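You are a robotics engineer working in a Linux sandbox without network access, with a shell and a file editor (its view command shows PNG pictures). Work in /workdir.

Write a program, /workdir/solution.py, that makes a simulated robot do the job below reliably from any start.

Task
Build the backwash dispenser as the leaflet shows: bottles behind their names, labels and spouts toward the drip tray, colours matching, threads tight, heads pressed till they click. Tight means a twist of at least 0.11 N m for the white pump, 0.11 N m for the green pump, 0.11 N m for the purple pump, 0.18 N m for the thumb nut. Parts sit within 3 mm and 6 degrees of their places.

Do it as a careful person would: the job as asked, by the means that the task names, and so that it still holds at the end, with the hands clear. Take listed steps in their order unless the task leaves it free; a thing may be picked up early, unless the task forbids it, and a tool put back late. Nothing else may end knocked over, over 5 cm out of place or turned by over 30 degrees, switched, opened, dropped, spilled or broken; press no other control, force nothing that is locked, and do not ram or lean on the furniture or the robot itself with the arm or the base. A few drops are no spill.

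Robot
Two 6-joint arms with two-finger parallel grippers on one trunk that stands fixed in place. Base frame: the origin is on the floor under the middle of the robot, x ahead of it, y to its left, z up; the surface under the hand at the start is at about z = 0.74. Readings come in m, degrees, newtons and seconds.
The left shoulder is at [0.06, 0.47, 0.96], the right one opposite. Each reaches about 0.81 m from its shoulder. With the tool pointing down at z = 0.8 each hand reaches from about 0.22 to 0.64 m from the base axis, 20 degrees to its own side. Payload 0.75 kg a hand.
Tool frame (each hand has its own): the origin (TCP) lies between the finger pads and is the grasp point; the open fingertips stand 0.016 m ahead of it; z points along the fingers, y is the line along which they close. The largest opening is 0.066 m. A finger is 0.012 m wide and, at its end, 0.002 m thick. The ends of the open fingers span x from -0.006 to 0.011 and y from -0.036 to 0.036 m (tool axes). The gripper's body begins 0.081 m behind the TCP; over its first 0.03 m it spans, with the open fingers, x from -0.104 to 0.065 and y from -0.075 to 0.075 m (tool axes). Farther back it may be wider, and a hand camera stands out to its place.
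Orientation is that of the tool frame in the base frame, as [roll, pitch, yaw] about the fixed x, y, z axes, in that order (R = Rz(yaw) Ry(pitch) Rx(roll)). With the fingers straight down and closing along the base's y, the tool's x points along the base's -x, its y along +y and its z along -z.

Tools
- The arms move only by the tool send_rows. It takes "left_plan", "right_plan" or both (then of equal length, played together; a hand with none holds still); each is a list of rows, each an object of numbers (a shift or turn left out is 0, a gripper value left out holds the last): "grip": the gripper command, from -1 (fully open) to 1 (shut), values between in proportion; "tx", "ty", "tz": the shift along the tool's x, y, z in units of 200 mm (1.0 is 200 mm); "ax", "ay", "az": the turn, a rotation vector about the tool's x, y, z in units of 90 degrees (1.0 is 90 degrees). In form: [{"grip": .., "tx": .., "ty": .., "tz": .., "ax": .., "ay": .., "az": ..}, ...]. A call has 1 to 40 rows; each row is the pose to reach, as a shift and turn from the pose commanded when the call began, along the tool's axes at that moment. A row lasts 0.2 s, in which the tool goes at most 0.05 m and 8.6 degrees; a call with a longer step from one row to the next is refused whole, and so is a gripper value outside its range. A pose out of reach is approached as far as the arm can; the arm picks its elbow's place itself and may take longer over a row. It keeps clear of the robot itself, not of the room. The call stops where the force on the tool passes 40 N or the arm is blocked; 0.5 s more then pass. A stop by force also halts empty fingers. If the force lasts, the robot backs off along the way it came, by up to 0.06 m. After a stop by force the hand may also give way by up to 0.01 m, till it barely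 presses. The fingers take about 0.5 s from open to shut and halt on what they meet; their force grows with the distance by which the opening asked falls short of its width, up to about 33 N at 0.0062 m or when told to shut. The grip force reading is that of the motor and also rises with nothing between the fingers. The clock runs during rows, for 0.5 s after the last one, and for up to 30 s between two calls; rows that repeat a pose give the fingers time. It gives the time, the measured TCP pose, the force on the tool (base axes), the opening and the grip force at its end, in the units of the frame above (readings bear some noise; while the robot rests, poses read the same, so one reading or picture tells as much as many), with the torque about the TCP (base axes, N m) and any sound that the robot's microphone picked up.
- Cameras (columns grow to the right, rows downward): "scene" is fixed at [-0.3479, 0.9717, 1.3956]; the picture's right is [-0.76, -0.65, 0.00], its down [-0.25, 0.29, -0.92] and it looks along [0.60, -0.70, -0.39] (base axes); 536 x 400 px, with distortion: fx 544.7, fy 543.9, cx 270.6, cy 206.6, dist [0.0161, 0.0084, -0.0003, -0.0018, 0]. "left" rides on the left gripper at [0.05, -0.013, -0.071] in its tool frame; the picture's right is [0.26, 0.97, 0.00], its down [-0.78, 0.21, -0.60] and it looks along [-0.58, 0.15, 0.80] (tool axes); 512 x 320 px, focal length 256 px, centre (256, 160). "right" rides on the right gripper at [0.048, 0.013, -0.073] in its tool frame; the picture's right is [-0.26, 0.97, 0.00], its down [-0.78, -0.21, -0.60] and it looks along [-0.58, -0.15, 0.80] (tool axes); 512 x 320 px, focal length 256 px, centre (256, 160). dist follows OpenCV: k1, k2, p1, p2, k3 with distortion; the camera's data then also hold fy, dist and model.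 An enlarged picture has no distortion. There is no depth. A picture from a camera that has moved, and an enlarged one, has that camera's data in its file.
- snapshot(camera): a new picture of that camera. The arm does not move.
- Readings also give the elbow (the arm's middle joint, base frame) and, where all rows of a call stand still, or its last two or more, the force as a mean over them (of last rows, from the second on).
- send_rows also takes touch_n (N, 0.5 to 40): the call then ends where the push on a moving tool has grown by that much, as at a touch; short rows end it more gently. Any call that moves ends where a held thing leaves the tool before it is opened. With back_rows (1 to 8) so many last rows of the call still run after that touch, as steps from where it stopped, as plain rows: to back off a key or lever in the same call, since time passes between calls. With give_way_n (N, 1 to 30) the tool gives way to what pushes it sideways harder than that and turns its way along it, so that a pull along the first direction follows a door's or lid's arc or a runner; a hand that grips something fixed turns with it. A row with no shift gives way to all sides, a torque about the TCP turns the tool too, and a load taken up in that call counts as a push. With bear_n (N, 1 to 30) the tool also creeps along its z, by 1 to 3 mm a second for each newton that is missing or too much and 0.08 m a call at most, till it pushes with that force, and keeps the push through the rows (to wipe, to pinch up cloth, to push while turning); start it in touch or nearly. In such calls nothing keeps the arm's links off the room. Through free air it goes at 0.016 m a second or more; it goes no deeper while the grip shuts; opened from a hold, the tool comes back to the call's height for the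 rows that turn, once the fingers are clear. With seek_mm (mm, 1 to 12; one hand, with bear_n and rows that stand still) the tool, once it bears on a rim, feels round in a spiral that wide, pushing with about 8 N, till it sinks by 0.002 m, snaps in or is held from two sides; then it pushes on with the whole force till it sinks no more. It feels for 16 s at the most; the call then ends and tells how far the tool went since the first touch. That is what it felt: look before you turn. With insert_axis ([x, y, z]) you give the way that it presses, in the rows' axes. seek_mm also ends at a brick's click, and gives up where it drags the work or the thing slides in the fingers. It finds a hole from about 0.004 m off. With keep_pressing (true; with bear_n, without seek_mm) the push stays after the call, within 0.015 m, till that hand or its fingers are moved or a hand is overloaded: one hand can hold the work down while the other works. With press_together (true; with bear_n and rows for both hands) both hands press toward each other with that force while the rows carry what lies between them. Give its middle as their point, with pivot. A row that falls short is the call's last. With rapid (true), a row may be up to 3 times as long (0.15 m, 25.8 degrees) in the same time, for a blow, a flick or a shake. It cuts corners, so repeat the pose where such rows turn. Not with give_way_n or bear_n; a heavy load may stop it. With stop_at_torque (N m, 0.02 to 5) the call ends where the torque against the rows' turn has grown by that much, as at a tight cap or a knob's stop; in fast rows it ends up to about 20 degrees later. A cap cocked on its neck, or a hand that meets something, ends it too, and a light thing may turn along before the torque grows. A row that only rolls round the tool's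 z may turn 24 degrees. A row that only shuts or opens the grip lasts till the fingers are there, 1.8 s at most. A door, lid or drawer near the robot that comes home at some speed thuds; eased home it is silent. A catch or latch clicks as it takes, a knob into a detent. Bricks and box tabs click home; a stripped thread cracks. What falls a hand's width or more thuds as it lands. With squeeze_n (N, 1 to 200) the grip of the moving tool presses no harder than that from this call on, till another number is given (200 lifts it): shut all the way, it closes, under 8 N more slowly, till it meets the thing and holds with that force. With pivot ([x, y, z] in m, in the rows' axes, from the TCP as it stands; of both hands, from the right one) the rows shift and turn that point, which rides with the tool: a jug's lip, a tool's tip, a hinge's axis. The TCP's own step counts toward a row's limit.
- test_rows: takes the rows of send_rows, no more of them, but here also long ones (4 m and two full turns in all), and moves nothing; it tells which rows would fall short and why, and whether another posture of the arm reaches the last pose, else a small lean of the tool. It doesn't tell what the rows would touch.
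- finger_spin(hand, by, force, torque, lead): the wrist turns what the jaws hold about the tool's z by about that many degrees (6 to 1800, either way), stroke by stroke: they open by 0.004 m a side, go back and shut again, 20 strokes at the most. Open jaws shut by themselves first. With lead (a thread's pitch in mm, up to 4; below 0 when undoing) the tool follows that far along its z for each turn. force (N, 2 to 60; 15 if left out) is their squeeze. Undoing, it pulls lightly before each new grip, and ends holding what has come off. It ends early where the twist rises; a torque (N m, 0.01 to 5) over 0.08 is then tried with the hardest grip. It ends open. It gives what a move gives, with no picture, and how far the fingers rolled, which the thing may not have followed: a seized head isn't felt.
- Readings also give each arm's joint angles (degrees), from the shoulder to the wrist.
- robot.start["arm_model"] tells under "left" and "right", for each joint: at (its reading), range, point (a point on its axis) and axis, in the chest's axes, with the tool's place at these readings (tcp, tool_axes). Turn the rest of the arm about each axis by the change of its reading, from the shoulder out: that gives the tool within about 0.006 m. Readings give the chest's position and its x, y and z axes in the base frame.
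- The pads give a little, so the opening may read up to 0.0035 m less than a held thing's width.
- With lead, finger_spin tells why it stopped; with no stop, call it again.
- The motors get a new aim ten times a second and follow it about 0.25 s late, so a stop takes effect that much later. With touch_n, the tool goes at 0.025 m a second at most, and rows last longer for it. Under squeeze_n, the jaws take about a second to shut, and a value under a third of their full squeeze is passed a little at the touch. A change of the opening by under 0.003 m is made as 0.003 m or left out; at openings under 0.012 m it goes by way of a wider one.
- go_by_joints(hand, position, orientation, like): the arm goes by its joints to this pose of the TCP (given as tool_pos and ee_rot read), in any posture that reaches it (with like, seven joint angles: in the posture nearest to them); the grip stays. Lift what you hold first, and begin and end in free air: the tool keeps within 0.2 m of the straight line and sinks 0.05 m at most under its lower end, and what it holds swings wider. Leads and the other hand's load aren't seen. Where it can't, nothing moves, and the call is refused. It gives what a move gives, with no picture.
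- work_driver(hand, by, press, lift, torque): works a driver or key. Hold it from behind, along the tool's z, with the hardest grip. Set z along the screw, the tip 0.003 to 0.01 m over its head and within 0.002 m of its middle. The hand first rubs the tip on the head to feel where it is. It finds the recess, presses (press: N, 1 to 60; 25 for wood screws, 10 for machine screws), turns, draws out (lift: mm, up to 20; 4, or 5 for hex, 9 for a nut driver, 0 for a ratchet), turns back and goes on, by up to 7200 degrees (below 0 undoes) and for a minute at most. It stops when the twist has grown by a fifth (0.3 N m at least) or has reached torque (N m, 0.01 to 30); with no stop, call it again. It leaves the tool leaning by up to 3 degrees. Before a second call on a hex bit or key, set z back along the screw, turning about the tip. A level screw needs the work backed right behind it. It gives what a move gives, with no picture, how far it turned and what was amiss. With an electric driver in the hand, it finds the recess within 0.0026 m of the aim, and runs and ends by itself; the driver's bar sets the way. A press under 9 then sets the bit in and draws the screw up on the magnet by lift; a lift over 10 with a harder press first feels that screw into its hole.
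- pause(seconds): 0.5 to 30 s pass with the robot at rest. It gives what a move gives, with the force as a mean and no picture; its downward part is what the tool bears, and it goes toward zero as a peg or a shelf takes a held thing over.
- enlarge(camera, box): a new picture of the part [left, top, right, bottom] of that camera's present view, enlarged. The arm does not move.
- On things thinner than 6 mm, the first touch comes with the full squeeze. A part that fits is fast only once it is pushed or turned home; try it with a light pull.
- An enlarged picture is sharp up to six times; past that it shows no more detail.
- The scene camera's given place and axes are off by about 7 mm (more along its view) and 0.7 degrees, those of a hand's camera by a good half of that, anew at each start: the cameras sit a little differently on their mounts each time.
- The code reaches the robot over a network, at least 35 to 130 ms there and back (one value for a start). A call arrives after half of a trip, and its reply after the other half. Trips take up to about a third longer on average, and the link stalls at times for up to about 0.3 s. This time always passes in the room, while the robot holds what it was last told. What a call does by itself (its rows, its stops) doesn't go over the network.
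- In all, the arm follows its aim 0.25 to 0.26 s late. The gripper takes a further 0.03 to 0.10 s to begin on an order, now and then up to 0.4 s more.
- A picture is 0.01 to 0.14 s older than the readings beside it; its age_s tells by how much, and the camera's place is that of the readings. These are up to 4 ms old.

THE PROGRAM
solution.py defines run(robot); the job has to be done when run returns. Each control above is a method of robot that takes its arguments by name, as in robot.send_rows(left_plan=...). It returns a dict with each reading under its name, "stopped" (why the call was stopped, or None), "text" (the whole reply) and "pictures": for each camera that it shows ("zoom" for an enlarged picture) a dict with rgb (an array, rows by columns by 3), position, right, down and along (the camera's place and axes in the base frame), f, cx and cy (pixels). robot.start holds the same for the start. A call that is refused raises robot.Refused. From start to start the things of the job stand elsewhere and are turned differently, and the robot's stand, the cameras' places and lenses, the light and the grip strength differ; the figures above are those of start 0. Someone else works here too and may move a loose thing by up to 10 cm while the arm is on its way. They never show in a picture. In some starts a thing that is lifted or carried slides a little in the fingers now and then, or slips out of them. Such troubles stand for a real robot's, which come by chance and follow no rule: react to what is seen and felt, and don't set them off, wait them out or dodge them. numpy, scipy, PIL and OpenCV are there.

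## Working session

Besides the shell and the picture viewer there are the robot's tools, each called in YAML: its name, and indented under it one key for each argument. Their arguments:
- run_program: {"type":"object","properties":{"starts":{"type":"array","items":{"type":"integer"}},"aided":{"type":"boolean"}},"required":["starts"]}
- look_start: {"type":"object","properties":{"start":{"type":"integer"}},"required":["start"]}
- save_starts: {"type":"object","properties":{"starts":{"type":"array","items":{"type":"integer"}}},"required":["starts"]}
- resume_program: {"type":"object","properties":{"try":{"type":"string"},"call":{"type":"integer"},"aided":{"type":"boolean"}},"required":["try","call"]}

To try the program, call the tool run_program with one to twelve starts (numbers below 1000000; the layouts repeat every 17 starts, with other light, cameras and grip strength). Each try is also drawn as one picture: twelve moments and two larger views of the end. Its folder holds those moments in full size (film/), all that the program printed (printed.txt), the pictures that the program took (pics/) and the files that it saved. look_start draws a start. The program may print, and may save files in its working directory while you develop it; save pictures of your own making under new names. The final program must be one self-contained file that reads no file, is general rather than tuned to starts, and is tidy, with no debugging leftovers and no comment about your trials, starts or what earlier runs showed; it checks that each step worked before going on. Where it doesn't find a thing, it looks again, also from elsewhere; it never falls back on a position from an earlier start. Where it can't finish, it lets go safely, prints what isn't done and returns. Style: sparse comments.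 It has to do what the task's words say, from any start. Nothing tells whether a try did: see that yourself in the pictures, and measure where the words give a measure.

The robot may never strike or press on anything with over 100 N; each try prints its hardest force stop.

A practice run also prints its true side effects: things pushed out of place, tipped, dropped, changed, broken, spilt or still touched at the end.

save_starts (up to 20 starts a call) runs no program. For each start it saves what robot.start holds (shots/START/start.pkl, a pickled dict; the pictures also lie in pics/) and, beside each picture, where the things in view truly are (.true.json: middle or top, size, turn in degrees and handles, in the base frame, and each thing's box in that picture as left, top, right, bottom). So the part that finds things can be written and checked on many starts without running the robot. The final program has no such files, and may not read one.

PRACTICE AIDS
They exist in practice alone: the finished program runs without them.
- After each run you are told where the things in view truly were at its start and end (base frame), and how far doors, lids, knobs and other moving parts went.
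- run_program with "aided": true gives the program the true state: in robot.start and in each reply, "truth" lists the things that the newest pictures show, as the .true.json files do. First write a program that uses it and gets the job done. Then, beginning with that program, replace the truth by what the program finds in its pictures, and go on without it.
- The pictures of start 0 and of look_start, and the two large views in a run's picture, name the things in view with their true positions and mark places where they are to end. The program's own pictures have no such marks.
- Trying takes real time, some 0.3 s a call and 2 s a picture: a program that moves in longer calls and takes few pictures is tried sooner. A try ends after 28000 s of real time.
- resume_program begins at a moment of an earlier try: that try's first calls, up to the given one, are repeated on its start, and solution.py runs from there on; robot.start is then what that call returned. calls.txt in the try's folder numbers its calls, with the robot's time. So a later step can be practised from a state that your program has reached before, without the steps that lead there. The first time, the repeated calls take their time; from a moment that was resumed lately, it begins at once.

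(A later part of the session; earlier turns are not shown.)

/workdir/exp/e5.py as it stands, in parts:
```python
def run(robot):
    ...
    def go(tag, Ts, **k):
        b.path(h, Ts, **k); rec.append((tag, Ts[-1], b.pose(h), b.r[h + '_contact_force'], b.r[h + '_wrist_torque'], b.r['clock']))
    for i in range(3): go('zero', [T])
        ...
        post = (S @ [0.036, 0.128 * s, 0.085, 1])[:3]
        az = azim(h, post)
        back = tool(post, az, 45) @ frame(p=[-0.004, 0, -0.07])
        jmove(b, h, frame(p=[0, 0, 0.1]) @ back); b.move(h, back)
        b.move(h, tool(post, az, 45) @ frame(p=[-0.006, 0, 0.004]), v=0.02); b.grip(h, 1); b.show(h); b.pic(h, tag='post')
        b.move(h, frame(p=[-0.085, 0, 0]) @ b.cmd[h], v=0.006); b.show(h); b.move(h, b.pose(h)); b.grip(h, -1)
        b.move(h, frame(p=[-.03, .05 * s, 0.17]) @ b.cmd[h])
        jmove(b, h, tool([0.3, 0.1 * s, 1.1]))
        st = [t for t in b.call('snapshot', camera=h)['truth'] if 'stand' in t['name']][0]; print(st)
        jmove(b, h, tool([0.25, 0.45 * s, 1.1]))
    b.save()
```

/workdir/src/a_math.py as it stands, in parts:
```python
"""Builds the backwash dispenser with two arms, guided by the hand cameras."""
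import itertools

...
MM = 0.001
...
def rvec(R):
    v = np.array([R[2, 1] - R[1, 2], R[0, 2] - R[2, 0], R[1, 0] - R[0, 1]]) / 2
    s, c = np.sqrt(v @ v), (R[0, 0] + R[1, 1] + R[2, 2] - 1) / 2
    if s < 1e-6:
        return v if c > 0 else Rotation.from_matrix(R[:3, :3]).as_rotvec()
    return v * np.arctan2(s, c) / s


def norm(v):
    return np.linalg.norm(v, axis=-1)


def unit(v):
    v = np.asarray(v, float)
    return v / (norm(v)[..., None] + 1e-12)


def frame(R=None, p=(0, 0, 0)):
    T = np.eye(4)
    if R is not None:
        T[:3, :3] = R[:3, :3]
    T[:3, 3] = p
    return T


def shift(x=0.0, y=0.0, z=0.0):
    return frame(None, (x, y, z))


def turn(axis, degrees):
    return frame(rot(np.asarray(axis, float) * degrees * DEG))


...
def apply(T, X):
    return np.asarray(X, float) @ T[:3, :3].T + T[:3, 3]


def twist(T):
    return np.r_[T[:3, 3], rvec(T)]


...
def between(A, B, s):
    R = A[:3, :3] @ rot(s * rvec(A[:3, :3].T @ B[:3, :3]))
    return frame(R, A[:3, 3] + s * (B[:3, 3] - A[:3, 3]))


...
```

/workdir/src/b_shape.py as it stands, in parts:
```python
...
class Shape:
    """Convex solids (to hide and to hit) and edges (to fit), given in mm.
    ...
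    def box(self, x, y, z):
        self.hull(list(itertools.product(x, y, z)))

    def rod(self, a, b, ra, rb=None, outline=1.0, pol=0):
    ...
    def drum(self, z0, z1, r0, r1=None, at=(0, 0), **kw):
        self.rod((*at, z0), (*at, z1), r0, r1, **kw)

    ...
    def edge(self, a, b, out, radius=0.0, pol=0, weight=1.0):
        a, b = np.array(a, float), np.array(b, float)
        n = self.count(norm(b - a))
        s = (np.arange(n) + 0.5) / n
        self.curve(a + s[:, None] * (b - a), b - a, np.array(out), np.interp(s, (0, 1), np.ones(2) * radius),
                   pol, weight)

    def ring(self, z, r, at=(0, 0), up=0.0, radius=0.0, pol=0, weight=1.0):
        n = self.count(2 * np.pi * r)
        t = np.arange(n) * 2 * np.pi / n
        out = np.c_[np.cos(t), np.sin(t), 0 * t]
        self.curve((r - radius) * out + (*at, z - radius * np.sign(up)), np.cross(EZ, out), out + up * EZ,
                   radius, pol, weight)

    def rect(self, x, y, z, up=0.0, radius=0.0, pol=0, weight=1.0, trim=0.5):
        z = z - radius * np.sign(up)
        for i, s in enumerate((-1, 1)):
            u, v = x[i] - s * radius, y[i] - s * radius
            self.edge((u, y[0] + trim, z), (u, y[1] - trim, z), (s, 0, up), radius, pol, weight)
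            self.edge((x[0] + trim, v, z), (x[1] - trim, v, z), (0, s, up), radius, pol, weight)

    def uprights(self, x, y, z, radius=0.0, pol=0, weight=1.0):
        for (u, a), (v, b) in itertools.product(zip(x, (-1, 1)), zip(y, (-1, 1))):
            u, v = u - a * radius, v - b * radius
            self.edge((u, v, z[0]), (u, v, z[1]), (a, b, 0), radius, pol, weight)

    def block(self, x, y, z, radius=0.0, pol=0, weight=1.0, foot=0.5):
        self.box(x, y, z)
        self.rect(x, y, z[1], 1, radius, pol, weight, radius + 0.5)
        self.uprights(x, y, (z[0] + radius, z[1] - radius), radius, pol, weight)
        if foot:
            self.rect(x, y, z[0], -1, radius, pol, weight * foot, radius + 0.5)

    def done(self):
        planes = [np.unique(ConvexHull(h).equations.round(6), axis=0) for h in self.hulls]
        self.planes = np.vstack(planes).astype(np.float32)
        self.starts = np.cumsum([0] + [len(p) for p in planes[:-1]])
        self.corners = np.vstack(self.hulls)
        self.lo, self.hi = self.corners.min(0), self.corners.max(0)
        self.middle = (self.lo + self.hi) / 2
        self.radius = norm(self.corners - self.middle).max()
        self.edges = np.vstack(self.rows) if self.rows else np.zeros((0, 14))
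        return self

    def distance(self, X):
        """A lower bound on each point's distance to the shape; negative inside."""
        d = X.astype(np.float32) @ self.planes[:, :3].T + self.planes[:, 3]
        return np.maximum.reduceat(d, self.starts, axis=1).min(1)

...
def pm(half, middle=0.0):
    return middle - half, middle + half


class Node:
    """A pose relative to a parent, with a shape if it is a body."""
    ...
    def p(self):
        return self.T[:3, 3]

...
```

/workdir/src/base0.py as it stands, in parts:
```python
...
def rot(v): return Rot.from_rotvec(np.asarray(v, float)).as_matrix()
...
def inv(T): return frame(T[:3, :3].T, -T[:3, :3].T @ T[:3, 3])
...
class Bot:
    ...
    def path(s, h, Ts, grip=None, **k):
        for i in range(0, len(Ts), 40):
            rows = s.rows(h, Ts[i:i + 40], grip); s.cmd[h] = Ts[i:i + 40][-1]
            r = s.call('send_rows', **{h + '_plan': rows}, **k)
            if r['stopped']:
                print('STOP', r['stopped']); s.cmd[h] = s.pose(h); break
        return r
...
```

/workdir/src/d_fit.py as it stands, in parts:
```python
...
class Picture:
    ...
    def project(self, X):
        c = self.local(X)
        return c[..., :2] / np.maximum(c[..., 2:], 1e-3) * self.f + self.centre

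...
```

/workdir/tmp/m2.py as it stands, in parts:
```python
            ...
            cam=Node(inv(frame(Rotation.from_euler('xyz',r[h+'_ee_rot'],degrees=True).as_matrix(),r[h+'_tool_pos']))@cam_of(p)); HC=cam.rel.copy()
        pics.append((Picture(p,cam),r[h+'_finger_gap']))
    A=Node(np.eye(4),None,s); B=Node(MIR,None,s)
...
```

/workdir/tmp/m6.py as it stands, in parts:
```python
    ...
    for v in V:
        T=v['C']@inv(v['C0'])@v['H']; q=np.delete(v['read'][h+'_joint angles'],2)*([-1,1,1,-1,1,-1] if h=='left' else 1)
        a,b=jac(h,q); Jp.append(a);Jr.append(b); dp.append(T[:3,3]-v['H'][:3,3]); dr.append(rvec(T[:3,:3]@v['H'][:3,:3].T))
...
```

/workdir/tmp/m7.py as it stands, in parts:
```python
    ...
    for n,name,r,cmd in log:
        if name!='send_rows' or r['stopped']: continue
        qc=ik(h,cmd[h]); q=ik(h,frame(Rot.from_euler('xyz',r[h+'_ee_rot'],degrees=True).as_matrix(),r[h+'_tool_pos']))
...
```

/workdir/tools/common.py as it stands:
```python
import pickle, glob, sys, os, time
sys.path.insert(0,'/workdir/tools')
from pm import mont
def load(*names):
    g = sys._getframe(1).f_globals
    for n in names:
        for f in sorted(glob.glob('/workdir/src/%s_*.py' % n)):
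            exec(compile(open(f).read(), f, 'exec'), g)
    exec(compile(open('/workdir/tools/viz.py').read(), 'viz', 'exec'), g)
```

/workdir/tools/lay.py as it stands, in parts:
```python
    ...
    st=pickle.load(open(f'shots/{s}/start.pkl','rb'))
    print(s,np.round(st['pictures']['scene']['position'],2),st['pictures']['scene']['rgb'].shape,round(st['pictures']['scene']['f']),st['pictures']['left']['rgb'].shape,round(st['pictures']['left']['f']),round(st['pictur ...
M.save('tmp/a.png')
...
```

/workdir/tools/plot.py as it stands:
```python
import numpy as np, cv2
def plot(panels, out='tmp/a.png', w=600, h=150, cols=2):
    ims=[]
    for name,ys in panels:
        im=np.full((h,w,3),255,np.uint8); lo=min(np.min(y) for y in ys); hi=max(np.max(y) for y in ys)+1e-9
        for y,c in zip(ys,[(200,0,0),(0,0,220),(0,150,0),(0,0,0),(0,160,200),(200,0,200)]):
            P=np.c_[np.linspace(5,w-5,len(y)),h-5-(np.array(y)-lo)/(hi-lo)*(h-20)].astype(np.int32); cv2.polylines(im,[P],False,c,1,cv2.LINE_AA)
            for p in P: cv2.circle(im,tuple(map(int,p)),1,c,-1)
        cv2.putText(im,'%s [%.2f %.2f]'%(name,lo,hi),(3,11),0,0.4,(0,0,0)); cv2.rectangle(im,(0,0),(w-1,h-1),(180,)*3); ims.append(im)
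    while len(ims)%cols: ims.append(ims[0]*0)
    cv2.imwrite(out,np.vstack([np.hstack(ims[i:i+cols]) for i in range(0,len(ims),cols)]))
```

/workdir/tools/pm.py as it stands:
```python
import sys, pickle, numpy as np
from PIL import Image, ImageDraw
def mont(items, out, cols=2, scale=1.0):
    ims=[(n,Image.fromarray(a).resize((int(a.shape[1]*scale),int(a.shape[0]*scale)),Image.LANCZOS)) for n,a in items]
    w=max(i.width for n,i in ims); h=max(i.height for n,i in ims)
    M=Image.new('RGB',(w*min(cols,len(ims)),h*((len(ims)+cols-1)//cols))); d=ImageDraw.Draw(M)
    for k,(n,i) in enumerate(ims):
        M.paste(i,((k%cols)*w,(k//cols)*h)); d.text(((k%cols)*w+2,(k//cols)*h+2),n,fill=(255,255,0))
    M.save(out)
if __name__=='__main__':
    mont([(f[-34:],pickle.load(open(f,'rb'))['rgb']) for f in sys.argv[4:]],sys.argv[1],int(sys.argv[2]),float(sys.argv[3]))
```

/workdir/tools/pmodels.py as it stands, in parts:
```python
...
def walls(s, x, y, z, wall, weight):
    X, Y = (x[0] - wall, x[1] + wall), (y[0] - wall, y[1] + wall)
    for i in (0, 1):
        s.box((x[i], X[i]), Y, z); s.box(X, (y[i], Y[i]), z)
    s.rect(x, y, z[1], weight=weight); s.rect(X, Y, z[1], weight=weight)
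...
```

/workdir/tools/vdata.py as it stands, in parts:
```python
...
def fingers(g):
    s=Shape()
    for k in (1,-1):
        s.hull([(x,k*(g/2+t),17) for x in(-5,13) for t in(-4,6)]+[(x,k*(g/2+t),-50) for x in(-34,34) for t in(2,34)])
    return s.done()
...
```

View /workdir/tmp/a.png

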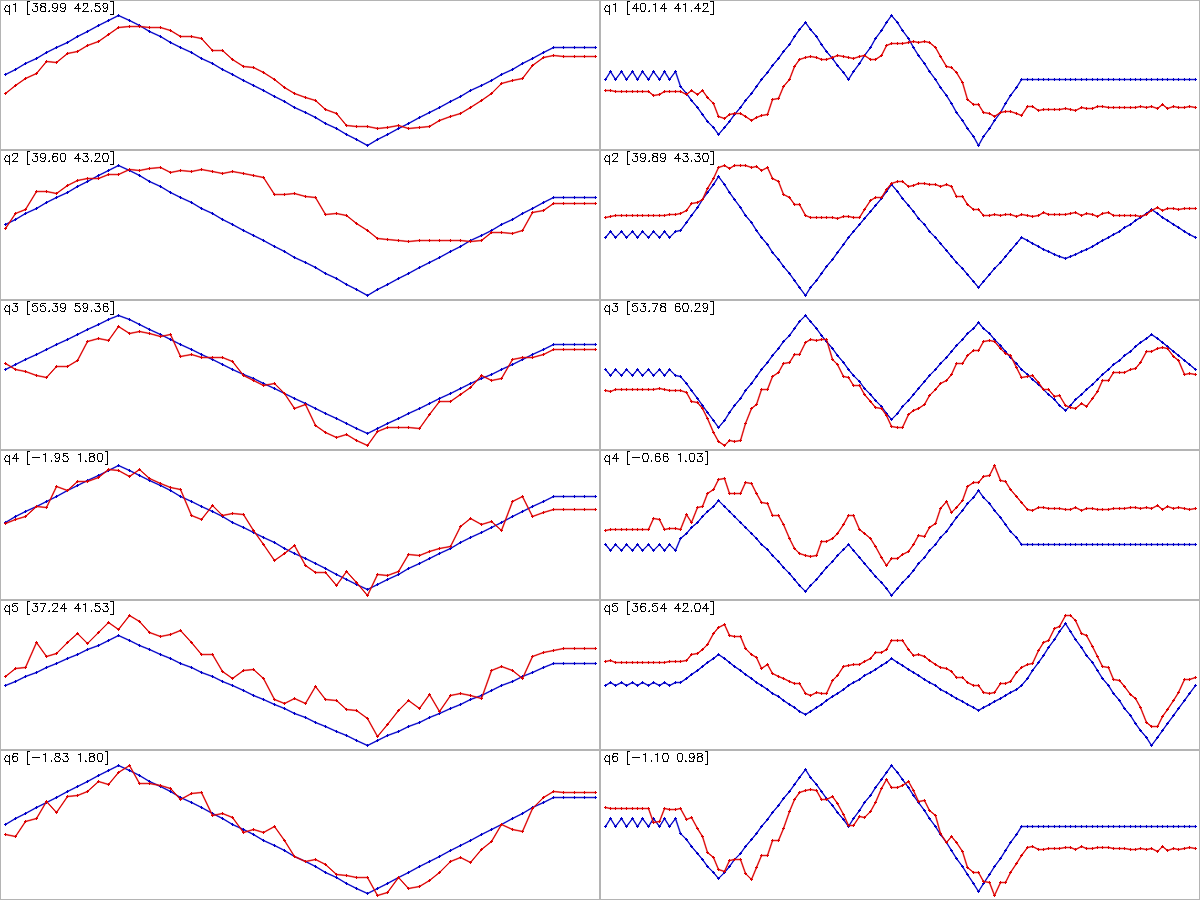

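```bash
cd /workdir
python - <<'E'
s=open('src/b_shape.py').read()
s=s.replace("""    def done(self):
""","""    def walls(self, x, y, z, thick):
        X, Y = (x[0] - thick, x[1] + thick), (y[0] - thick, y[1] + thick)
        for i in (0, 1):
            self.box((x[i], X[i]), Y, z)
            self.box(X, (y[i], Y[i]), z)
        return X, Y

    def done(self):
""").replace('''    def distance(self, X):''','''    @functools.cached_property
    def points(self):
        step, out = np.clip(self.radius / 12, 4 * MM, 20 * MM), []
        for hull in self.hulls:
            X = []
            for a, b, c in hull[ConvexHull(hull).simplices]:
                n = int(2 * norm(np.array([a - b, b - c, c - a])).max() / step) + 1
                i, j = np.tril_indices(n + 1)
                X.append(a + np.outer(i / n, b - a) + np.outer(j / n, c - b))
            X = np.vstack(X)
            X = X[np.argsort(-norm((X - hull.mean(0)) / np.ptp(hull, axis=0)))]
            out.append(X[np.unique(np.round(X / step), axis=0, return_index=True)[1]])
        return np.vstack(out)

    def distance(self, X):''')
open('src/b_shape.py','w').write(s)
s=open('src/a_math.py').read().replace("import itertools","import functools\nimport itertools"); open('src/a_math.py','w').write(s)
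E
cat > src/c_models.py <<'E'


# ---------------------------------------------------------------- the parts and the hand (mm)
# The stand's x points away from the robot, its y to the left. Labels and spouts face -x.

PLATE, ROW, PITCH, POST, TRAY_X = 8.0, 36.0, 70.0, 128.0, -24.0
BAR_Z, STUD_TOP, NECK_TOP = 104.5, 128.0, 132.0
COLOURS = ('white', 'green', 'purple')


def built(build, *args):
    s = Shape()
    build(s, *args)
    return s.done()


def stand_shape(s):
    s.block(pm(76), pm(146), (0, 8.3), 0.8, pol=1)
    pockets = [(pm(24, TRAY_X), pm(107), 11.7)]
    for y in (-PITCH, 0, PITCH):
        s.rect((-72.5, -55.7), pm(31.5, y), 8.5, pol=-1)
        pockets.append((pm(27.25, ROW), pm(27.25, y), 16.6))
    for x, y, z in pockets:
        s.rect(x, y, z, weight=0.3)
        s.rect(*s.walls(x, y, (PLATE, z), 2.6), z, weight=0.3)
    for y in (-POST, POST):
        s.drum(PLATE, BAR_Z, 6.3, at=(ROW, y))
        s.ring(BAR_Z, 6.3, (ROW, y), 1)
        s.drum(BAR_Z, STUD_TOP - 1.5, 2.7, at=(ROW, y))
        s.ring(STUD_TOP, 2.6, (ROW, y), 1, 1.5)


def bottle_shape(s, label):
    s.hull([(a * x, b * y, z) for a in (-1, 1) for b in (-1, 1) for w, z in ((26, 0), (26, 92), (22, 96))
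            for x, y in ((w, w - 4), (w - 4, w))])
    s.uprights(pm(26.05), pm(26.05), (3, 92), 8.8)
    s.rect(pm(26), pm(26), 0, -1, 3.2, trim=6)
    s.rect(pm(26), pm(26), 94.2, 1, 3.2, trim=6)
    s.drum(96, 124, 12.3)
    s.ring(124, 12.3, up=1)
    s.ring(124, 8.8, pol=1)
    for k, z in ((-1, 17.5), (1, 77.8)) if label else ():
        s.edge((-26, k * 18.3, 17.5), (-26, k * 18.3, 77.8), (0, k, 0), pol=-1)
        s.edge((-26, -18, z), (-26, 18, z), (0, 0, k), pol=-1)


def bar_shape(s):
    s.block(pm(21), pm(144), (0, 8))
    for y, r in ((-PITCH, 13.3), (0, 13.3), (PITCH, 13.3), (-POST, 3.4), (POST, 3.4)):
        s.ring(8, r, (0, y))


def tray_shape(s):
    s.box(pm(23), pm(105), (0, 2.5))
    s.walls(pm(20.5), pm(102.5), (0, 18), 2.5)
    s.rect(pm(23.2), pm(105.1), 18, 1, 2.4, 1, trim=3)
    s.rect(pm(23.2), pm(105.1), 0, -1, 2.4, 1, 0.5, 3)
    s.rect(pm(20.5), pm(102.4), 17.7, weight=0.3)


def grid_shape(s):
    s.box(pm(19), pm(101), (0, 12))
    s.rect(pm(19), pm(101), 11.9, 1)
    for y in (-35, 35):
        s.block(pm(7.1), pm(12, y), (12, 30), 3, pol=1, weight=2, foot=0.3)
    for x in (-14, -7, 0, 7, 14):
        s.rect(pm(2, x), pm(98), 11.9, weight=0.15)


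def nut_shape(s):
    s.drum(4.6, 16.5, 13.7)
    s.drum(0, 4.6, 8, outline=0)
    s.ring(17, 13.7, up=1, radius=1.5)
    s.ring(4.6, 13.7, up=-1, weight=0.7)
    s.ring(17, 3.1, weight=2)
    s.ring(0, 3.1, weight=2)
    s.ring(0, 8, up=-1)


def head_shape(s):
    s.drum(14, 19, 12.8)
    s.drum(0, 14, 10.9)
    s.ring(19, 12.8, up=1, radius=1.4)
    s.ring(14, 12.8, up=-1, weight=0.4)
    s.ring(0, 10.9, up=-1)
    s.rod((-12.5, 0, 15.1), (-39, 0, 15.1), 3.05)
    s.rod((-39, 0, 15.1), (-44.5, 0, 11.5), 3.05)


def pump_shape(s):
    s.drum(0, 19, 16.7)
    s.ring(19.4, 16.7, up=1, radius=1.1)
    s.ring(0, 16.7, up=-1)
    s.drum(19.4, 29.3, 6.8)
    s.ring(29.3, 6.8, up=1)
    s.drum(29.3, 39.7, 4.1)
    s.ring(40.1, 4.1, up=1, radius=0.7)
    s.drum(-24, 0, 7.55)
    s.drum(-36, -24, 2.7, 7.55)
    s.drum(-98, -36, 2.7)
    s.ring(-99, 2.7, up=-1, radius=1.5)


def holder_shape(s):
    s.block(pm(35), pm(95), (0, 9.3), weight=0.6)
    s.block(pm(21.8), pm(94.3), (105.2, 113))
    for y in (pm(3.7, -90.6), pm(3.7, 90.6)):
        s.box(pm(21.8), y, (9.3, 105.2))
        s.uprights(pm(21.8), y, (9.3, 105.2))
    for y in (-62, 0, 62):
        s.ring(113, 8.3, (0, y))


def rest_shape(s):
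    s.box(pm(8), pm(112), (0, 12))
    for y in (-103, 103):
        s.box(pm(33), pm(8, y), (0, 14))


def leaflet_shape(s):
    s.hull([(x, y, z) for y in pm(215) for x, z in ((-95, 0), (120, 0), (55, 275), (120, 275))])


@functools.lru_cache
def finger_shape(gap, grow=0.0):
    s = Shape()
    for k in (1, -1):
        def slab(x, y, z):
            return [(u + a, k * (gap / 2 + v + b), z) for u, a in zip(x, pm(grow)) for v, b in zip(y, pm(grow))]
        tip, root = slab((-0.7, 9.1), (0, 2.1), 15.6 + grow), slab((-20.9, 20.3), (5.6, 26.4), -40)
        s.hull(tip + root)
        s.hull(root + slab((-30, 31), (5.6, 29), -48) + slab((-30, 31), (5.6, 29), -60))
        s.edge(tip[0], tip[2], (0, -k, 1), pol=1, weight=2)
        s.edge(tip[0], root[0], (-1, -k, 0), pol=1)
        s.edge(tip[3], root[3], (1, k, 0), pol=1)
    return s.done()


@functools.lru_cache
def hand_shape(gap, side):
    """The hand for clearance checks, with its body some mm too large."""
    s = Shape()
    s.hulls = list(finger_shape(gap).hulls)
    s.box(pm(30), pm(80), (-105, -66))
    s.box((-110, 0), pm(30), (-145, -80))
    s.box((30, 68), pm(20, -13 * side), (-105, -60))
    s.box(pm(38), pm(42), (-235, -100))
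    return s.done()


SHAPES = dict(stand=built(stand_shape), tray=built(tray_shape), grid=built(grid_shape), bar=built(bar_shape),
              bottle=built(bottle_shape, True), blank=built(bottle_shape, False), nut=built(nut_shape),
              pump=built(pump_shape), head=built(head_shape), holder=built(holder_shape),
              rest=built(rest_shape), leaflet=built(leaflet_shape))


class Part(Node):
    def __init__(self, kind, T, colour=None):
        super().__init__(T, None, SHAPES[kind])
        self.kind, self.colour = kind, colour

    def __repr__(self):
        return f'{self.colour} {self.kind}' if self.colour else self.kind
E
cat > tmp/m9.py <<'E'
import sys; sys.path.insert(0,'tools')
from common import *; load('a','b','c','d')
print({k:len(s.points) for k,s in SHAPES.items()})
V=pickle.load(open('tools/views.pkl','rb')); out=[]
for rec in V[1:3]:
  C=[v for v in rec['views'] if v['cam']=='scene'][0]['C']
  for f in sorted(glob.glob(rec['dir']+'/*hand*')):
    d=pickle.load(open(f,'rb')); n=int(f.split('/p')[-1][:4]); r=[l for l in pickle.load(open(rec['dir']+'/log.pkl','rb')) if l[0]==n-1][0][2]
    H=frame(Rotation.from_euler('xyz',r['left_ee_rot'],degrees=True).as_matrix(),r['left_tool_pos']); p=Picture(d,Node(C)); im=(255*(p.rgb/255)**.6).astype(np.uint8)
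    for h in hand_shape(66,1).hulls: cv2.polylines(im,[cv2.convexHull(p.project(apply(H,h)).astype(np.int32))],True,(255,0,0))
    out.append(('',im))
mont(out,'tmp/a.png',3,0.9)
E
python tmp/m9.py
```

```text
{'stand': 643, 'tray': 559, 'grid': 302, 'bar': 250, 'bottle': 748, 'blank': 748, 'nut': 180, 'pump': 223, 'head': 325, 'holder': 808, 'rest': 206, 'leaflet': 1229}
```

View /workdir/tmp/a.png

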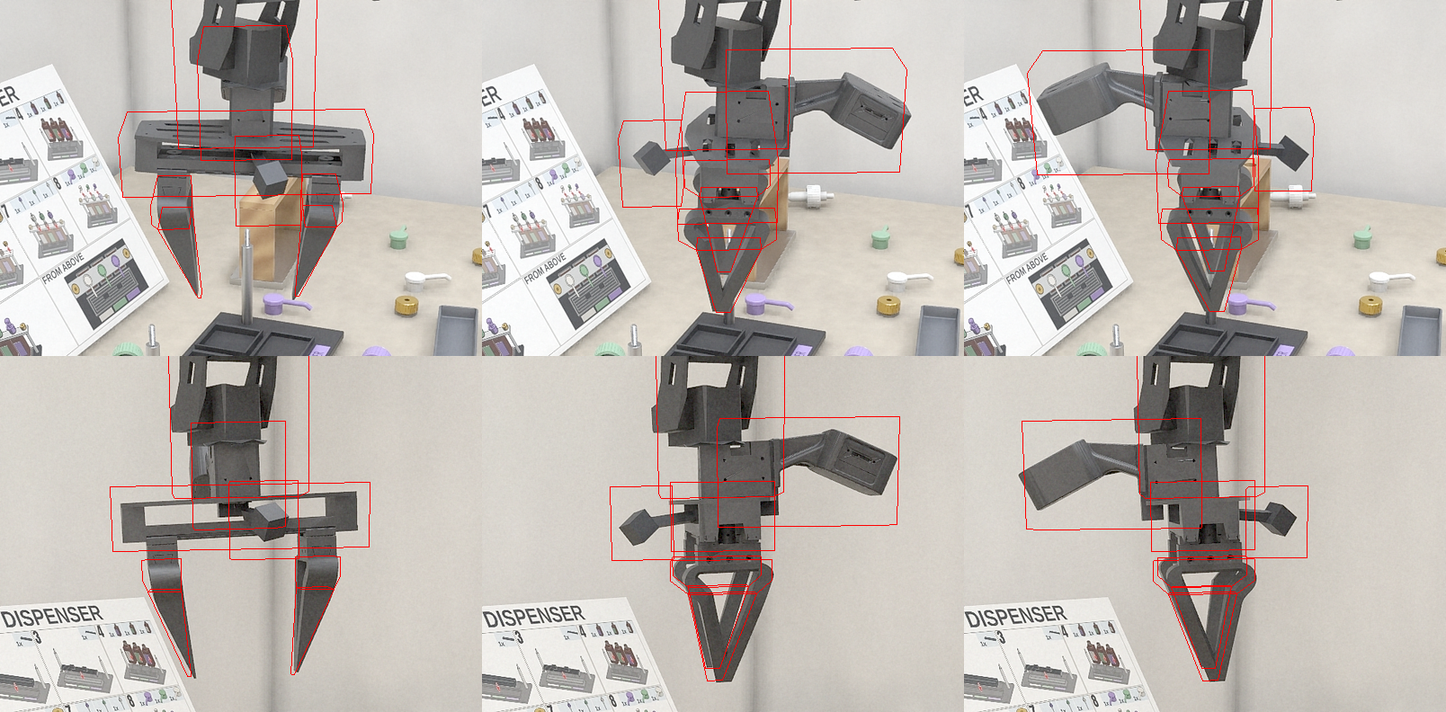

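```bash
cd /workdir && python - <<'E'
s=open('src/c_models.py').read()
s=s.replace("""    s.box((-110, 0), pm(30), (-145, -80))
    s.box((30, 68), pm(20, -13 * side), (-105, -60))
""","""    s.hull([(x, y, z) for y in pm(28) for x, z in ((-30, -150), (-30, -100), (-109, -80), (-109, -140))])
    s.box((30, 68), pm(18, -13 * side), (-105, -69))
""").replace("s.box(pm(30), pm(80), (-105, -66))","s.box(pm(28), pm(80), (-105, -66))")
open('src/c_models.py','w').write(s)
E
cat > src/e_arm.py <<'E'


# ---------------------------------------------------------------- arms

UPPER, ELBOW_SET, FOREARM, HAND = 0.3, 0.06, 0.3, 0.2
FLANGE = np.array([[0, 0, 1.0], [0, 1, 0], [-1, 0, 0]])
DOWN = frame(np.diag([-1.0, 1, -1]))
PLAY = np.array([0.3, 0.65, 0.42, 0.1, 0.18, 0.28])     # degrees by which friction holds each joint back
WIDEST = 66


class Trouble(Exception):
    pass


def pointing(azimuth, tilt, roll=0.0):
    return turn(EZ, azimuth) @ turn(EY, -tilt) @ DOWN @ turn(EZ, roll)


def strain(Q):
    """How awkward postures are; infinite where the arm should not go."""
    waist, shoulder, elbow, roll, bend, spin = np.moveaxis(Q, -1, 0)
    ok = ((abs(waist) < 85) & (shoulder > -50) & (shoulder < 67) & (elbow > 33) & (elbow < 150)
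          & (abs(roll) < 171) & (bend > 9) & (bend < 122) & (abs(spin) < 171))
    excess = [(shoulder - 55) / 7, (62 - elbow) / 14, (elbow - 130) / 12, (abs(roll) - 140) / 16,
              (30 - bend) / 9, (bend - 105) / 9, (abs(spin) - 145) / 13]
    return np.where(ok, (np.maximum(excess, 0) ** 2).sum(0), np.inf)


class Arm:
    def __init__(self, link, name):
        self.link, self.name, self.side = link, name, 1 if name == 'left' else -1
        self.shoulder = np.array([0.06, 0.47 * self.side, 0]) + link.reading['chest position']
        self.errors = np.zeros(9)
        self.fix = np.zeros(6)
        self.hand = Node(np.eye(4))
        self.fingers = Node(np.eye(4), self.hand)
        self.held = None
        self.update()
        start = link.robot.start['pictures'][name]
        axes = Rotation.from_matrix(np.c_[start['right'], start['down'], start['along']]).as_matrix()
        self.camera = Node(inv(self.read) @ frame(axes, start['position']), self.hand)
        self.command = self.read
        self.bias, self.taut = np.zeros(6), np.zeros(6)

    def __repr__(self):
        return self.name

    def fk(self, q):
        A = turn(EZ, q[0]) @ turn(EY, q[1])
        F = shift(*self.shoulder) @ A @ shift(ELBOW_SET, 0, UPPER) @ turn(EY, q[2] - 90) @ shift(FOREARM)
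        return F @ turn(EX, q[3]) @ turn(EY, q[4]) @ turn(EX, q[5]) @ frame(FLANGE, (HAND, 0, 0))

    def ik(self, T):
        w = T[..., :3, 3] - HAND * T[..., :3, 2] - self.shoulder
        upper, d = np.hypot(UPPER, ELBOW_SET), norm(w)
        waist, rise = np.arctan2(w[..., 1], w[..., 0]), np.arcsin(w[..., 2] / d)
        lift = np.arccos(np.clip((upper ** 2 + d * d - FOREARM ** 2) / (2 * upper * d), -1, 1))
        pitch = np.arccos(np.clip((FOREARM ** 2 + d * d - upper ** 2) / (2 * FOREARM * d), -1, 1)) - rise
        shoulder = np.arctan2(UPPER, ELBOW_SET) - rise - lift
        x, y, z = np.moveaxis(T[..., :3, :3] @ FLANGE.T, (-2, -1), (0, 1))
        x, y = x * np.cos(waist) + y * np.sin(waist), y * np.cos(waist) - x * np.sin(waist)
        x, z = x * np.cos(pitch) - z * np.sin(pitch), z * np.cos(pitch) + x * np.sin(pitch)
        return np.stack([waist, shoulder, pitch - shoulder + np.pi / 2, np.arctan2(y[0], -z[0]),
                         np.arccos(np.clip(x[0], -1, 1)), np.arctan2(x[1], x[2])], -1) / DEG

    def offsets(self, q, errors=None):
        """How far the joints truly are from their readings."""
        e = self.errors if errors is None else errors
        a = np.moveaxis(q, -1, 0) * DEG
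        pitch = a[1] + a[2] - np.pi / 2
        droop = np.cos(pitch) * np.cos(a[4]) * np.cos(a[3]) - np.sin(pitch) * np.sin(a[4])
        return e[:6] + np.stack([0 * pitch, e[6] * (np.sin(a[1] + 0.2) - 0.6), e[7] * (np.cos(pitch) - 0.85),
                                 -e[8] * np.cos(pitch) * np.sin(a[4]) * np.sin(a[3]), e[8] * droop, 0 * pitch], -1)

    def pose(self, q):
        T = self.fk(q + self.offsets(q))
        return frame(rot(self.fix[3:]) @ T[:3, :3], T[:3, 3] + self.fix[:3])

    def joints(self, T):
        """The joint readings at which the hand truly is at T."""
        T = np.array(T)
        T[..., :3, :3] = rot(-self.fix[3:]) @ T[..., :3, :3]
        T[..., :3, 3] -= self.fix[:3]
        q = self.ik(T)
        return q - self.offsets(q - self.offsets(q))

    def model(self):
        return self.fk(self.q + self.offsets(self.q))

    def trust_sight(self):
        T, M = self.hand.rel, self.model()
        self.fix = np.r_[T[:3, 3] - M[:3, 3], rvec(T[:3, :3] @ M[:3, :3].T)]

    def trust_joints(self):
        self.fix = np.zeros(6)
        self.update()

    def update(self):
        def get(key):
            return np.array(self.link.reading[f'{self.name}_{key}'], float)
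        self.read = frame(Rotation.from_euler('xyz', get('ee_rot'), degrees=True).as_matrix(), get('tool_pos'))
        self.q = self.ik(self.read)
        self.flipped = get('joint angles')[5] < 0
        self.gap, self.force, self.torque = get('finger_gap') / MM, get('contact_force'), get('wrist_torque')
        self.hand.rel = self.pose(self.q)
        self.fingers.shape = finger_shape(round(float(self.gap)), 0.8)

    def send(self, poses, gap=None, **options):
        """Plays commanded poses; gives the reason if the robot stopped short."""
        for i in range(0, len(poses), 40):
            rows = [dict(zip(('tx', 'ty', 'tz', 'ax', 'ay', 'az'),
                             (twist(inv(self.command) @ T) / np.repeat([0.2, np.pi / 2], 3)).round(7).tolist()))
                    for T in poses[i:i + 40]]
            if gap is not None:
                rows[0]['grip'] = float(np.clip(1 - 2 * gap / WIDEST, -1, 1))
            stopped = self.link.call('send_rows', **{self.name + '_plan': rows}, **options)['stopped']
            self.command = self.read if stopped else poses[i:i + 40][-1]
            if stopped:
                self.taut = np.zeros(6)
                return stopped

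    def grip(self, gap, squeeze=200, rows=1):
        self.send([self.command] * rows, gap, squeeze_n=squeeze)

    def follow(self, way, speed=1.0, free=True, rest=0, **options):
        """Goes through joint readings, leading each joint by what friction and weight take off it."""
        aims, last = [self.ik(self.command)], self.q
        for q in way:
            self.taut = np.clip(self.taut + (q - last) / 0.12, -1, 1)
            aims.append(q + self.bias + self.taut * PLAY)
            last = q
        aims = np.array(aims)
        s = np.linspace(0, len(way), 4 * len(way) + int(np.abs(np.diff(aims, axis=0)).sum() / 3) + 1)

        def at(s):
            return [self.fk(q) for q in np.array([np.interp(s, range(len(aims)), a) for a in aims.T]).T]
        fine = at(s)
        steps = np.array([twist(inv(A) @ B) for A, B in zip(fine, fine[1:])])
        time = np.r_[0, np.cumsum(np.maximum(norm(steps[:, :3]) / 0.04, norm(steps[:, 3:]) / (7.5 * DEG)))]
        n = int(time[-1] / speed) + 1
        pace = np.r_[0.35, 0.7, np.ones(n - 2), 0.7, 0.35] if n > 3 else np.ones(n)
        poses = at(np.interp(np.cumsum(pace) / pace.sum() * time[-1], time, s))
        stopped = self.send(poses[:-1] + [fine[-1]] * (1 + rest), **options)
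        if free and not stopped:
            self.bias = np.clip(aims[-1] - self.q - self.taut * PLAY, -4, 4)
        return stopped

    def line(self, A, B):
        d = twist(inv(A) @ B)
        n = int(max(norm(d[:3]) / 0.008, norm(d[3:]) / (4 * DEG))) + 1
        return self.joints([between(A, B, s) for s in np.arange(1, n + 1) / n])

    def slide(self, T, speed=0.25, **options):
        way = self.line(self.hand.T, T)
        if np.abs(np.diff(np.vstack([self.q, way]), axis=0)).max() > 45 or way[:, 2].min() < 20:
            raise Trouble(f'the {self.name} arm cannot get there')
        return self.follow(way, speed, **options)

    def miss(self, T, point):
        """What takes the hand to T: the shift of a point of it and a turn, in the room's axes."""
        H = self.hand.T
        return np.r_[apply(T, point) - apply(H, point), rvec(T[:3, :3] @ H[:3, :3].T)]

    def settle(self, T, mm=(0.7, 0.7, 1.5), degrees=(1.0, 1.0, 1.0), point=(0, 0, 0), tries=10):
        """Edges up to T in free air, sparing joints that would first have to take up their play."""
        scale = np.r_[np.ones(3) * mm * MM, np.ones(3) * degrees * DEG]
        for _ in range(tries):
            miss = self.miss(T, point) / scale
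            if np.abs(miss).max() < 1:
                return True
            J = np.array([self.miss(self.pose(self.q + 0.01 * d), point) / scale / 0.01 for d in np.eye(6)]).T
            best = None
            for use in itertools.product((0, 1), repeat=3):
                use = np.r_[use, 1, 1, 1]
                A = J * use
                step = np.linalg.solve(A.T @ A + 0.02 * np.eye(6), A.T @ miss)
                doubt = use * (0.05 + 0.15 * PLAY * (1 - self.taut * np.sign(step)))
                cost = ((miss - A @ step) ** 2).sum() + ((J * doubt) ** 2).sum()
                if best is None or cost < best[0]:
                    best = cost, step
            if self.follow([self.q + best[1]]):
                break
        return np.abs(self.miss(T, point) / scale).max() < 1

    def picture(self, box=None):
        if box is None:
            data = self.link.call('snapshot', camera=self.name)['pictures'][self.name]
        else:
            data = self.link.call('enlarge', camera=self.name, box=[int(v) for v in box])['pictures']['zoom']
        return Picture(data, self.camera)

    def enlarge(self, wide, X, most=4.0):
        """A closer picture of the points X, in a list; none if they fill the wide one."""
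        u = np.clip(wide.project(X), 0, wide.size)
        share = max((np.ptp(u, axis=0) / wide.size).max() + 0.06, 1 / most)
        if share > 0.75:
            return []
        half = share * wide.size / 2
        middle = np.clip((u.min(0) + u.max(0)) / 2, half, wide.size - half)
        return [self.picture([*middle - half, *middle + half])]


class Link:
    def __init__(self, robot):
        self.robot, self.reading, self.heard = robot, dict(robot.start), ''
        self.arms = [Arm(self, 'left'), Arm(self, 'right')]

    def call(self, name, **arguments):
        try:
            reply = getattr(self.robot, name)(**arguments)
        except self.robot.Refused as refusal:
            raise Trouble(f'{name} was refused: {refusal}')
        self.reading.update({key: value for key, value in reply.items() if key != 'pictures'})
        self.heard += str(reply.get('sound') or '')
        for arm in self.arms:
            arm.update()
        return reply
E
cat > src/g_plan.py <<'E'


# ---------------------------------------------------------------- planning

PAD = 3.5       # mm from the TCP to the middle of the pads, along the tool's x


def pinch(point, R, depth):
    return shift(*np.array(point) * MM) @ R @ shift(-PAD * MM, 0, -depth * MM)


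@functools.lru_cache
def grasps(kind):
    """Hand poses in the part's frame, with the widths held and the costs."""
    out = []
    if kind in ('bottle', 'nut', 'head', 'pump'):
        z, width, depth, most = dict(bottle=(112, 24.6, 4, 75), nut=(12, 27, 9, 60), head=(13, 25.6, 8, 60),
                                     pump=(11, 33.4, 7, 105))[kind]
        for azimuth, tilt in itertools.product(range(0, 360, 10), np.arange(-most, most + 1, 7.5)):
            out.append((pinch((0, 0, z), pointing(azimuth, tilt), depth), width, 0))
    else:
        z, width, depth, places = dict(tray=(13, 46, 10, (0, 25, 50, 75)), grid=(23, 14, 8, (35,)),
                                       bar=(4, 42, 8, (0, 35, 70, 100))) [kind]
        for y, azimuth, tilt in itertools.product({*places, *np.negative(places)}, (90, -90), range(-55, 56, 5)):
            out.append((pinch((0, y, z), pointing(azimuth, tilt), depth), width, (y / 55) ** 2))
    return [np.array(column) for column in zip(*out)]


def tilt_of(T):
    return np.arccos(np.clip(T[..., 2, 2], -1, 1)) / DEG


def opening(width):
    return int(min(width + 18, WIDEST))


class Space:
    """The things that a hand has to keep clear of."""

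    def __init__(self, bodies, bounds):
        self.X = np.vstack([apply(b.T, b.shape.points) for b in bodies]).astype(np.float32)
        self.X = self.X[self.X[:, 2] > TABLE + 3 * MM]
        self.bounds, self.known = bounds, {}

    def room(self, shape, T, far=0.03):
        """The shape's distance from things and walls, and its height over the table, in mm."""
        C = apply(T, shape.corners)
        lo, hi = C.min(0), C.max(0)
        X = self.X[self.X[:, 2] > lo[2] - far]
        X = (X[((X > lo - far) & (X < hi + far)).all(1)] - T[:3, 3]) @ T[:3, :3]
        X = X[((X > shape.lo - far) & (X < shape.hi + far)).all(1)]
        d = min(shape.distance(X).min() if len(X) else far, far, lo[1] - self.bounds[0], self.bounds[1] - hi[1])
        return d / MM, (lo[2] - TABLE) / MM

    def hand_room(self, arm, T, gap):
        key = (arm.side, gap, (T[:3] * 2000).round().astype(int).tobytes())
        if key not in self.known:
            things, table = self.room(hand_shape(gap, arm.side), T)
            self.known[key] = min(things, table + 3)
        return self.known[key]

    def way_out(self, arm, T, gap, length=0.055):
        """The cost of the best straight way between T and free air, and its far end."""
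        best = np.inf, None
        here = self.hand_room(arm, T, gap)
        for up in (0.0, 1.0, 5.0) if here > 1 else ():
            way = [shift(*unit(up * EZ - T[:3, 2]) * length * s) @ T for s in (0.15, 0.35, 0.65, 1)]
            cost = strain(arm.joints(way)).max() / 2 + 0.02 * up
            if cost < best[0]:
                room = min(here, *[self.hand_room(arm, W, gap) - 1.5 * i for i, W in enumerate(way)])
                cost += (max(8 - room, 0) / 3.5) ** 2 if room > 1 else np.inf
                if cost < best[0]:
                    best = cost, way[-1]
                if room >= min(here, 8):
                    break
        return best

    def travel_room(self, arm, q, gap):
        T = arm.pose(q)
        room = min(self.room(hand_shape(gap, arm.side), T))
        wrist = T[:3, 3] - HAND * T[:3, 2]
        room = min(room, (min(wrist[0], T[0, 3] - 0.04) - 0.12) / MM)
        if arm.held:
            P = T @ arm.held.rel
            room = min(room, *self.room(arm.held.shape, P))
            if arm.held.kind == 'bottle' and tilt_of(P) > tilt_of(arm.held.T) + 30:
                return -np.inf
        return room

    def route(self, arm, goal, gap):
        """Joint postures that lead from where the arm is to the goal through free air."""
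        ends = [(arm.pose(q)[:3, 3], self.travel_room(arm, q, gap)) for q in (arm.q, goal)]

        def clear(a, b):
            n = int(np.abs((b - a) / (1.5, 1.5, 2, 4, 4, 6)).max()) + 1
            for s in sorted(range(1, n + 1), key=lambda i: -(i & -i)):
                q = a + (b - a) * s / n
                p = arm.pose(q)[:3, 3]
                need = min(25, *[room - 2 + 0.2 * norm(p - end) / MM for end, room in ends])
                if self.travel_room(arm, q, gap) < need:
                    return False
            return True

        def raised(q, height):
            T = arm.pose(q)
            inward = unit((arm.shoulder - T[:3, 3]) * (1, 1, 0))
            Q = arm.joints([shift(*height * EZ + back * inward) @ T for back in (0, 0.03, 0.06, 0.1, 0.15)])
            cost = strain(Q) + 0.3 * np.arange(5) + np.abs(Q - q).max(1) / 60
            return Q[cost.argmin()] if cost.min() < np.inf else q - (0, 110 * height, 0, 0, 0, 0)

        def ways():
            yield [goal]
            for height in (0.04, 0.08, 0.13, 0.2):
                top = max(ends[0][0][2], ends[1][0][2]) + height - 0.04
                yield [raised((arm.q + goal) / 2, height), goal]
                a, b = raised(arm.q, top - ends[0][0][2]), raised(goal, top - ends[1][0][2])
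                yield [a, b, goal]
                yield [a, raised((a + b) / 2, 0.06), b, goal]
            chance = np.random.default_rng(0)
            for _ in range(400):
                a, b = [raised(q, chance.uniform(0.02, 0.2)) + chance.normal(0, 3, 6) for q in (arm.q, goal)]
                middle = (a + b) / 2 + chance.normal(0, (10, 15, 15, 30, 25, 30))
                if strain(np.array([a, middle, b])).max() < np.inf:
                    yield [a, middle, b, goal]

        for way in ways():
            if all(clear(a, b) for a, b in zip([arm.q] + way, way)):
                return way
        raise Trouble(f'the {arm.name} arm finds no free way')


class Move:
    def __init__(self, cost, arm, grasp, width, goal):
        self.cost, self.arm, self.grasp, self.width, self.goal = cost, arm, grasp, width, goal


class Planner:
    """Chooses arms and grasps that take a part to one of its goal poses, by way of the table if need be."""

    def __init__(self, arms, part, space):
        self.arms, self.part, self.space = arms, part, space
        G, width, cost = grasps(part.kind)
        ok = np.array([hand_shape(opening(w), 1).distance(apply(inv(g), part.shape.points)).min() > 3 * MM and
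                       finger_shape(round(w + 4)).distance(apply(inv(g), part.shape.points)).min() > 0.5 * MM
                       for g, w in zip(G, width)])
        self.G, self.width, self.cost = G[ok], width[ok], cost[ok]

    def reach(self, arm, poses, rise):
        """Cost of each grasp at each pose, and up to some height over it, for the arm alone."""
        H = np.array(poses)[:, None] @ self.G
        lean = 180 - tilt_of(H)
        cost = (lean / 50) ** 2 + (H[..., 2, 1] / 0.2) ** 2
        corners = np.array([(-109, 0, -80), (68, 0, -69), (0, 80, -66), (0, -80, -66)]) * MM
        ok = (lean < 95) & (np.abs(H[..., 2, 1]) < 0.45) & ((H[..., 2, :3] @ corners.T).min(-1) + H[..., 2, 3] > TABLE)
        Q = arm.joints([shift(z=s * rise) @ H[ok] for s in (0, 0.5, 1)])
        cost[~ok] = np.inf
        cost[ok] += strain(Q).max(0) + np.where(np.ptp(Q, axis=0).max(1) < 70, 0, np.inf)
        return cost

    def crowding(self, arm, pose, i):
        return self.space.way_out(arm, pose @ self.G[i], opening(self.width[i]))[0]

    def table(self, starts, goals, rise):
        """Lower bounds on the cost, by arm, start, goal and grasp."""
        return np.array([self.reach(arm, starts, 0.04)[:, None] + self.reach(arm, goals, rise) + self.cost
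                         for arm in self.arms])

    def direct(self, start, goals, rise, limit=np.inf, extra=0.0):
        bound = self.table([start], goals, rise)[:, 0] + np.reshape(extra, (-1, 1))
        best = None
        for k in np.argsort(bound, axis=None)[:3000]:
            a, g, i = np.unravel_index(k, bound.shape)
            cost = bound[a, g, i]
            if cost >= limit:
                break
            cost += self.crowding(self.arms[a], start, i)
            if cost < limit:
                cost += self.crowding(self.arms[a], goals[g], i)
            if cost < limit:
                best, limit = Move(cost, self.arms[a], self.G[i], self.width[i], goals[g]), cost - 0.2
        return best

    def relay(self, start, stops, extra, goals, rise, limit=np.inf):
        """The first of two moves, to the best of the stops on the table."""
        at_stop = np.array([self.reach(arm, stops, 0.04) for arm in self.arms])
        ends = [np.array([self.reach(arm, poses, height).min(0) + self.cost for arm in self.arms])
                for poses, height in (([start], 0.04), (goals, rise))]
        for (a, arm), i in itertools.product(enumerate(self.arms), range(len(self.G))):
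            if ends[0][a, i] < np.inf:
                ends[0][a, i] += self.crowding(arm, start, i)
        first, second = [(at_stop + end[:, None]).min((0, 2)) for end in ends]
        bound, best = first + second + extra, None
        for tried, k in enumerate(np.argsort(bound)[:150]):
            if bound[k] >= limit or (best and tried > 25):
                break
            there = self.direct(start, [stops[k]], 0.04, limit - extra[k] - second[k])
            on = there and self.direct(stops[k], goals, rise, limit - extra[k] - there.cost)
            if on:
                best, best.then = there, on
                best.cost += on.cost + extra[k]
                limit = best.cost - 0.2
        return best
E
cat > tools/fake.py <<'E'
import json
class FakeRobot:
    class Refused(Exception): pass
    def __init__(s, n): s.start = pickle.load(open('/workdir/shots/%d/start.pkl' % n, 'rb'))
def truth_of(n):
    T = {}
    for f in glob.glob('/workdir/shots/%d/pics/*.true.json' % n):
        for t in json.load(open(f))['things']: T[t['name'], tuple(t['centre'])] = t
    for rec in pickle.load(open('/workdir/tools/views.pkl', 'rb')):
        if rec['dir'].endswith('start%d' % n):
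            for t in rec['truth']:
                if 'nut' in t['name'] or t['name'] not in [k[0] for k in T]: T[t['name'], tuple(t['centre'])] = t
    return list(T.values())
E
python tools/lay.py >/dev/null
```

```text
(no output)
```

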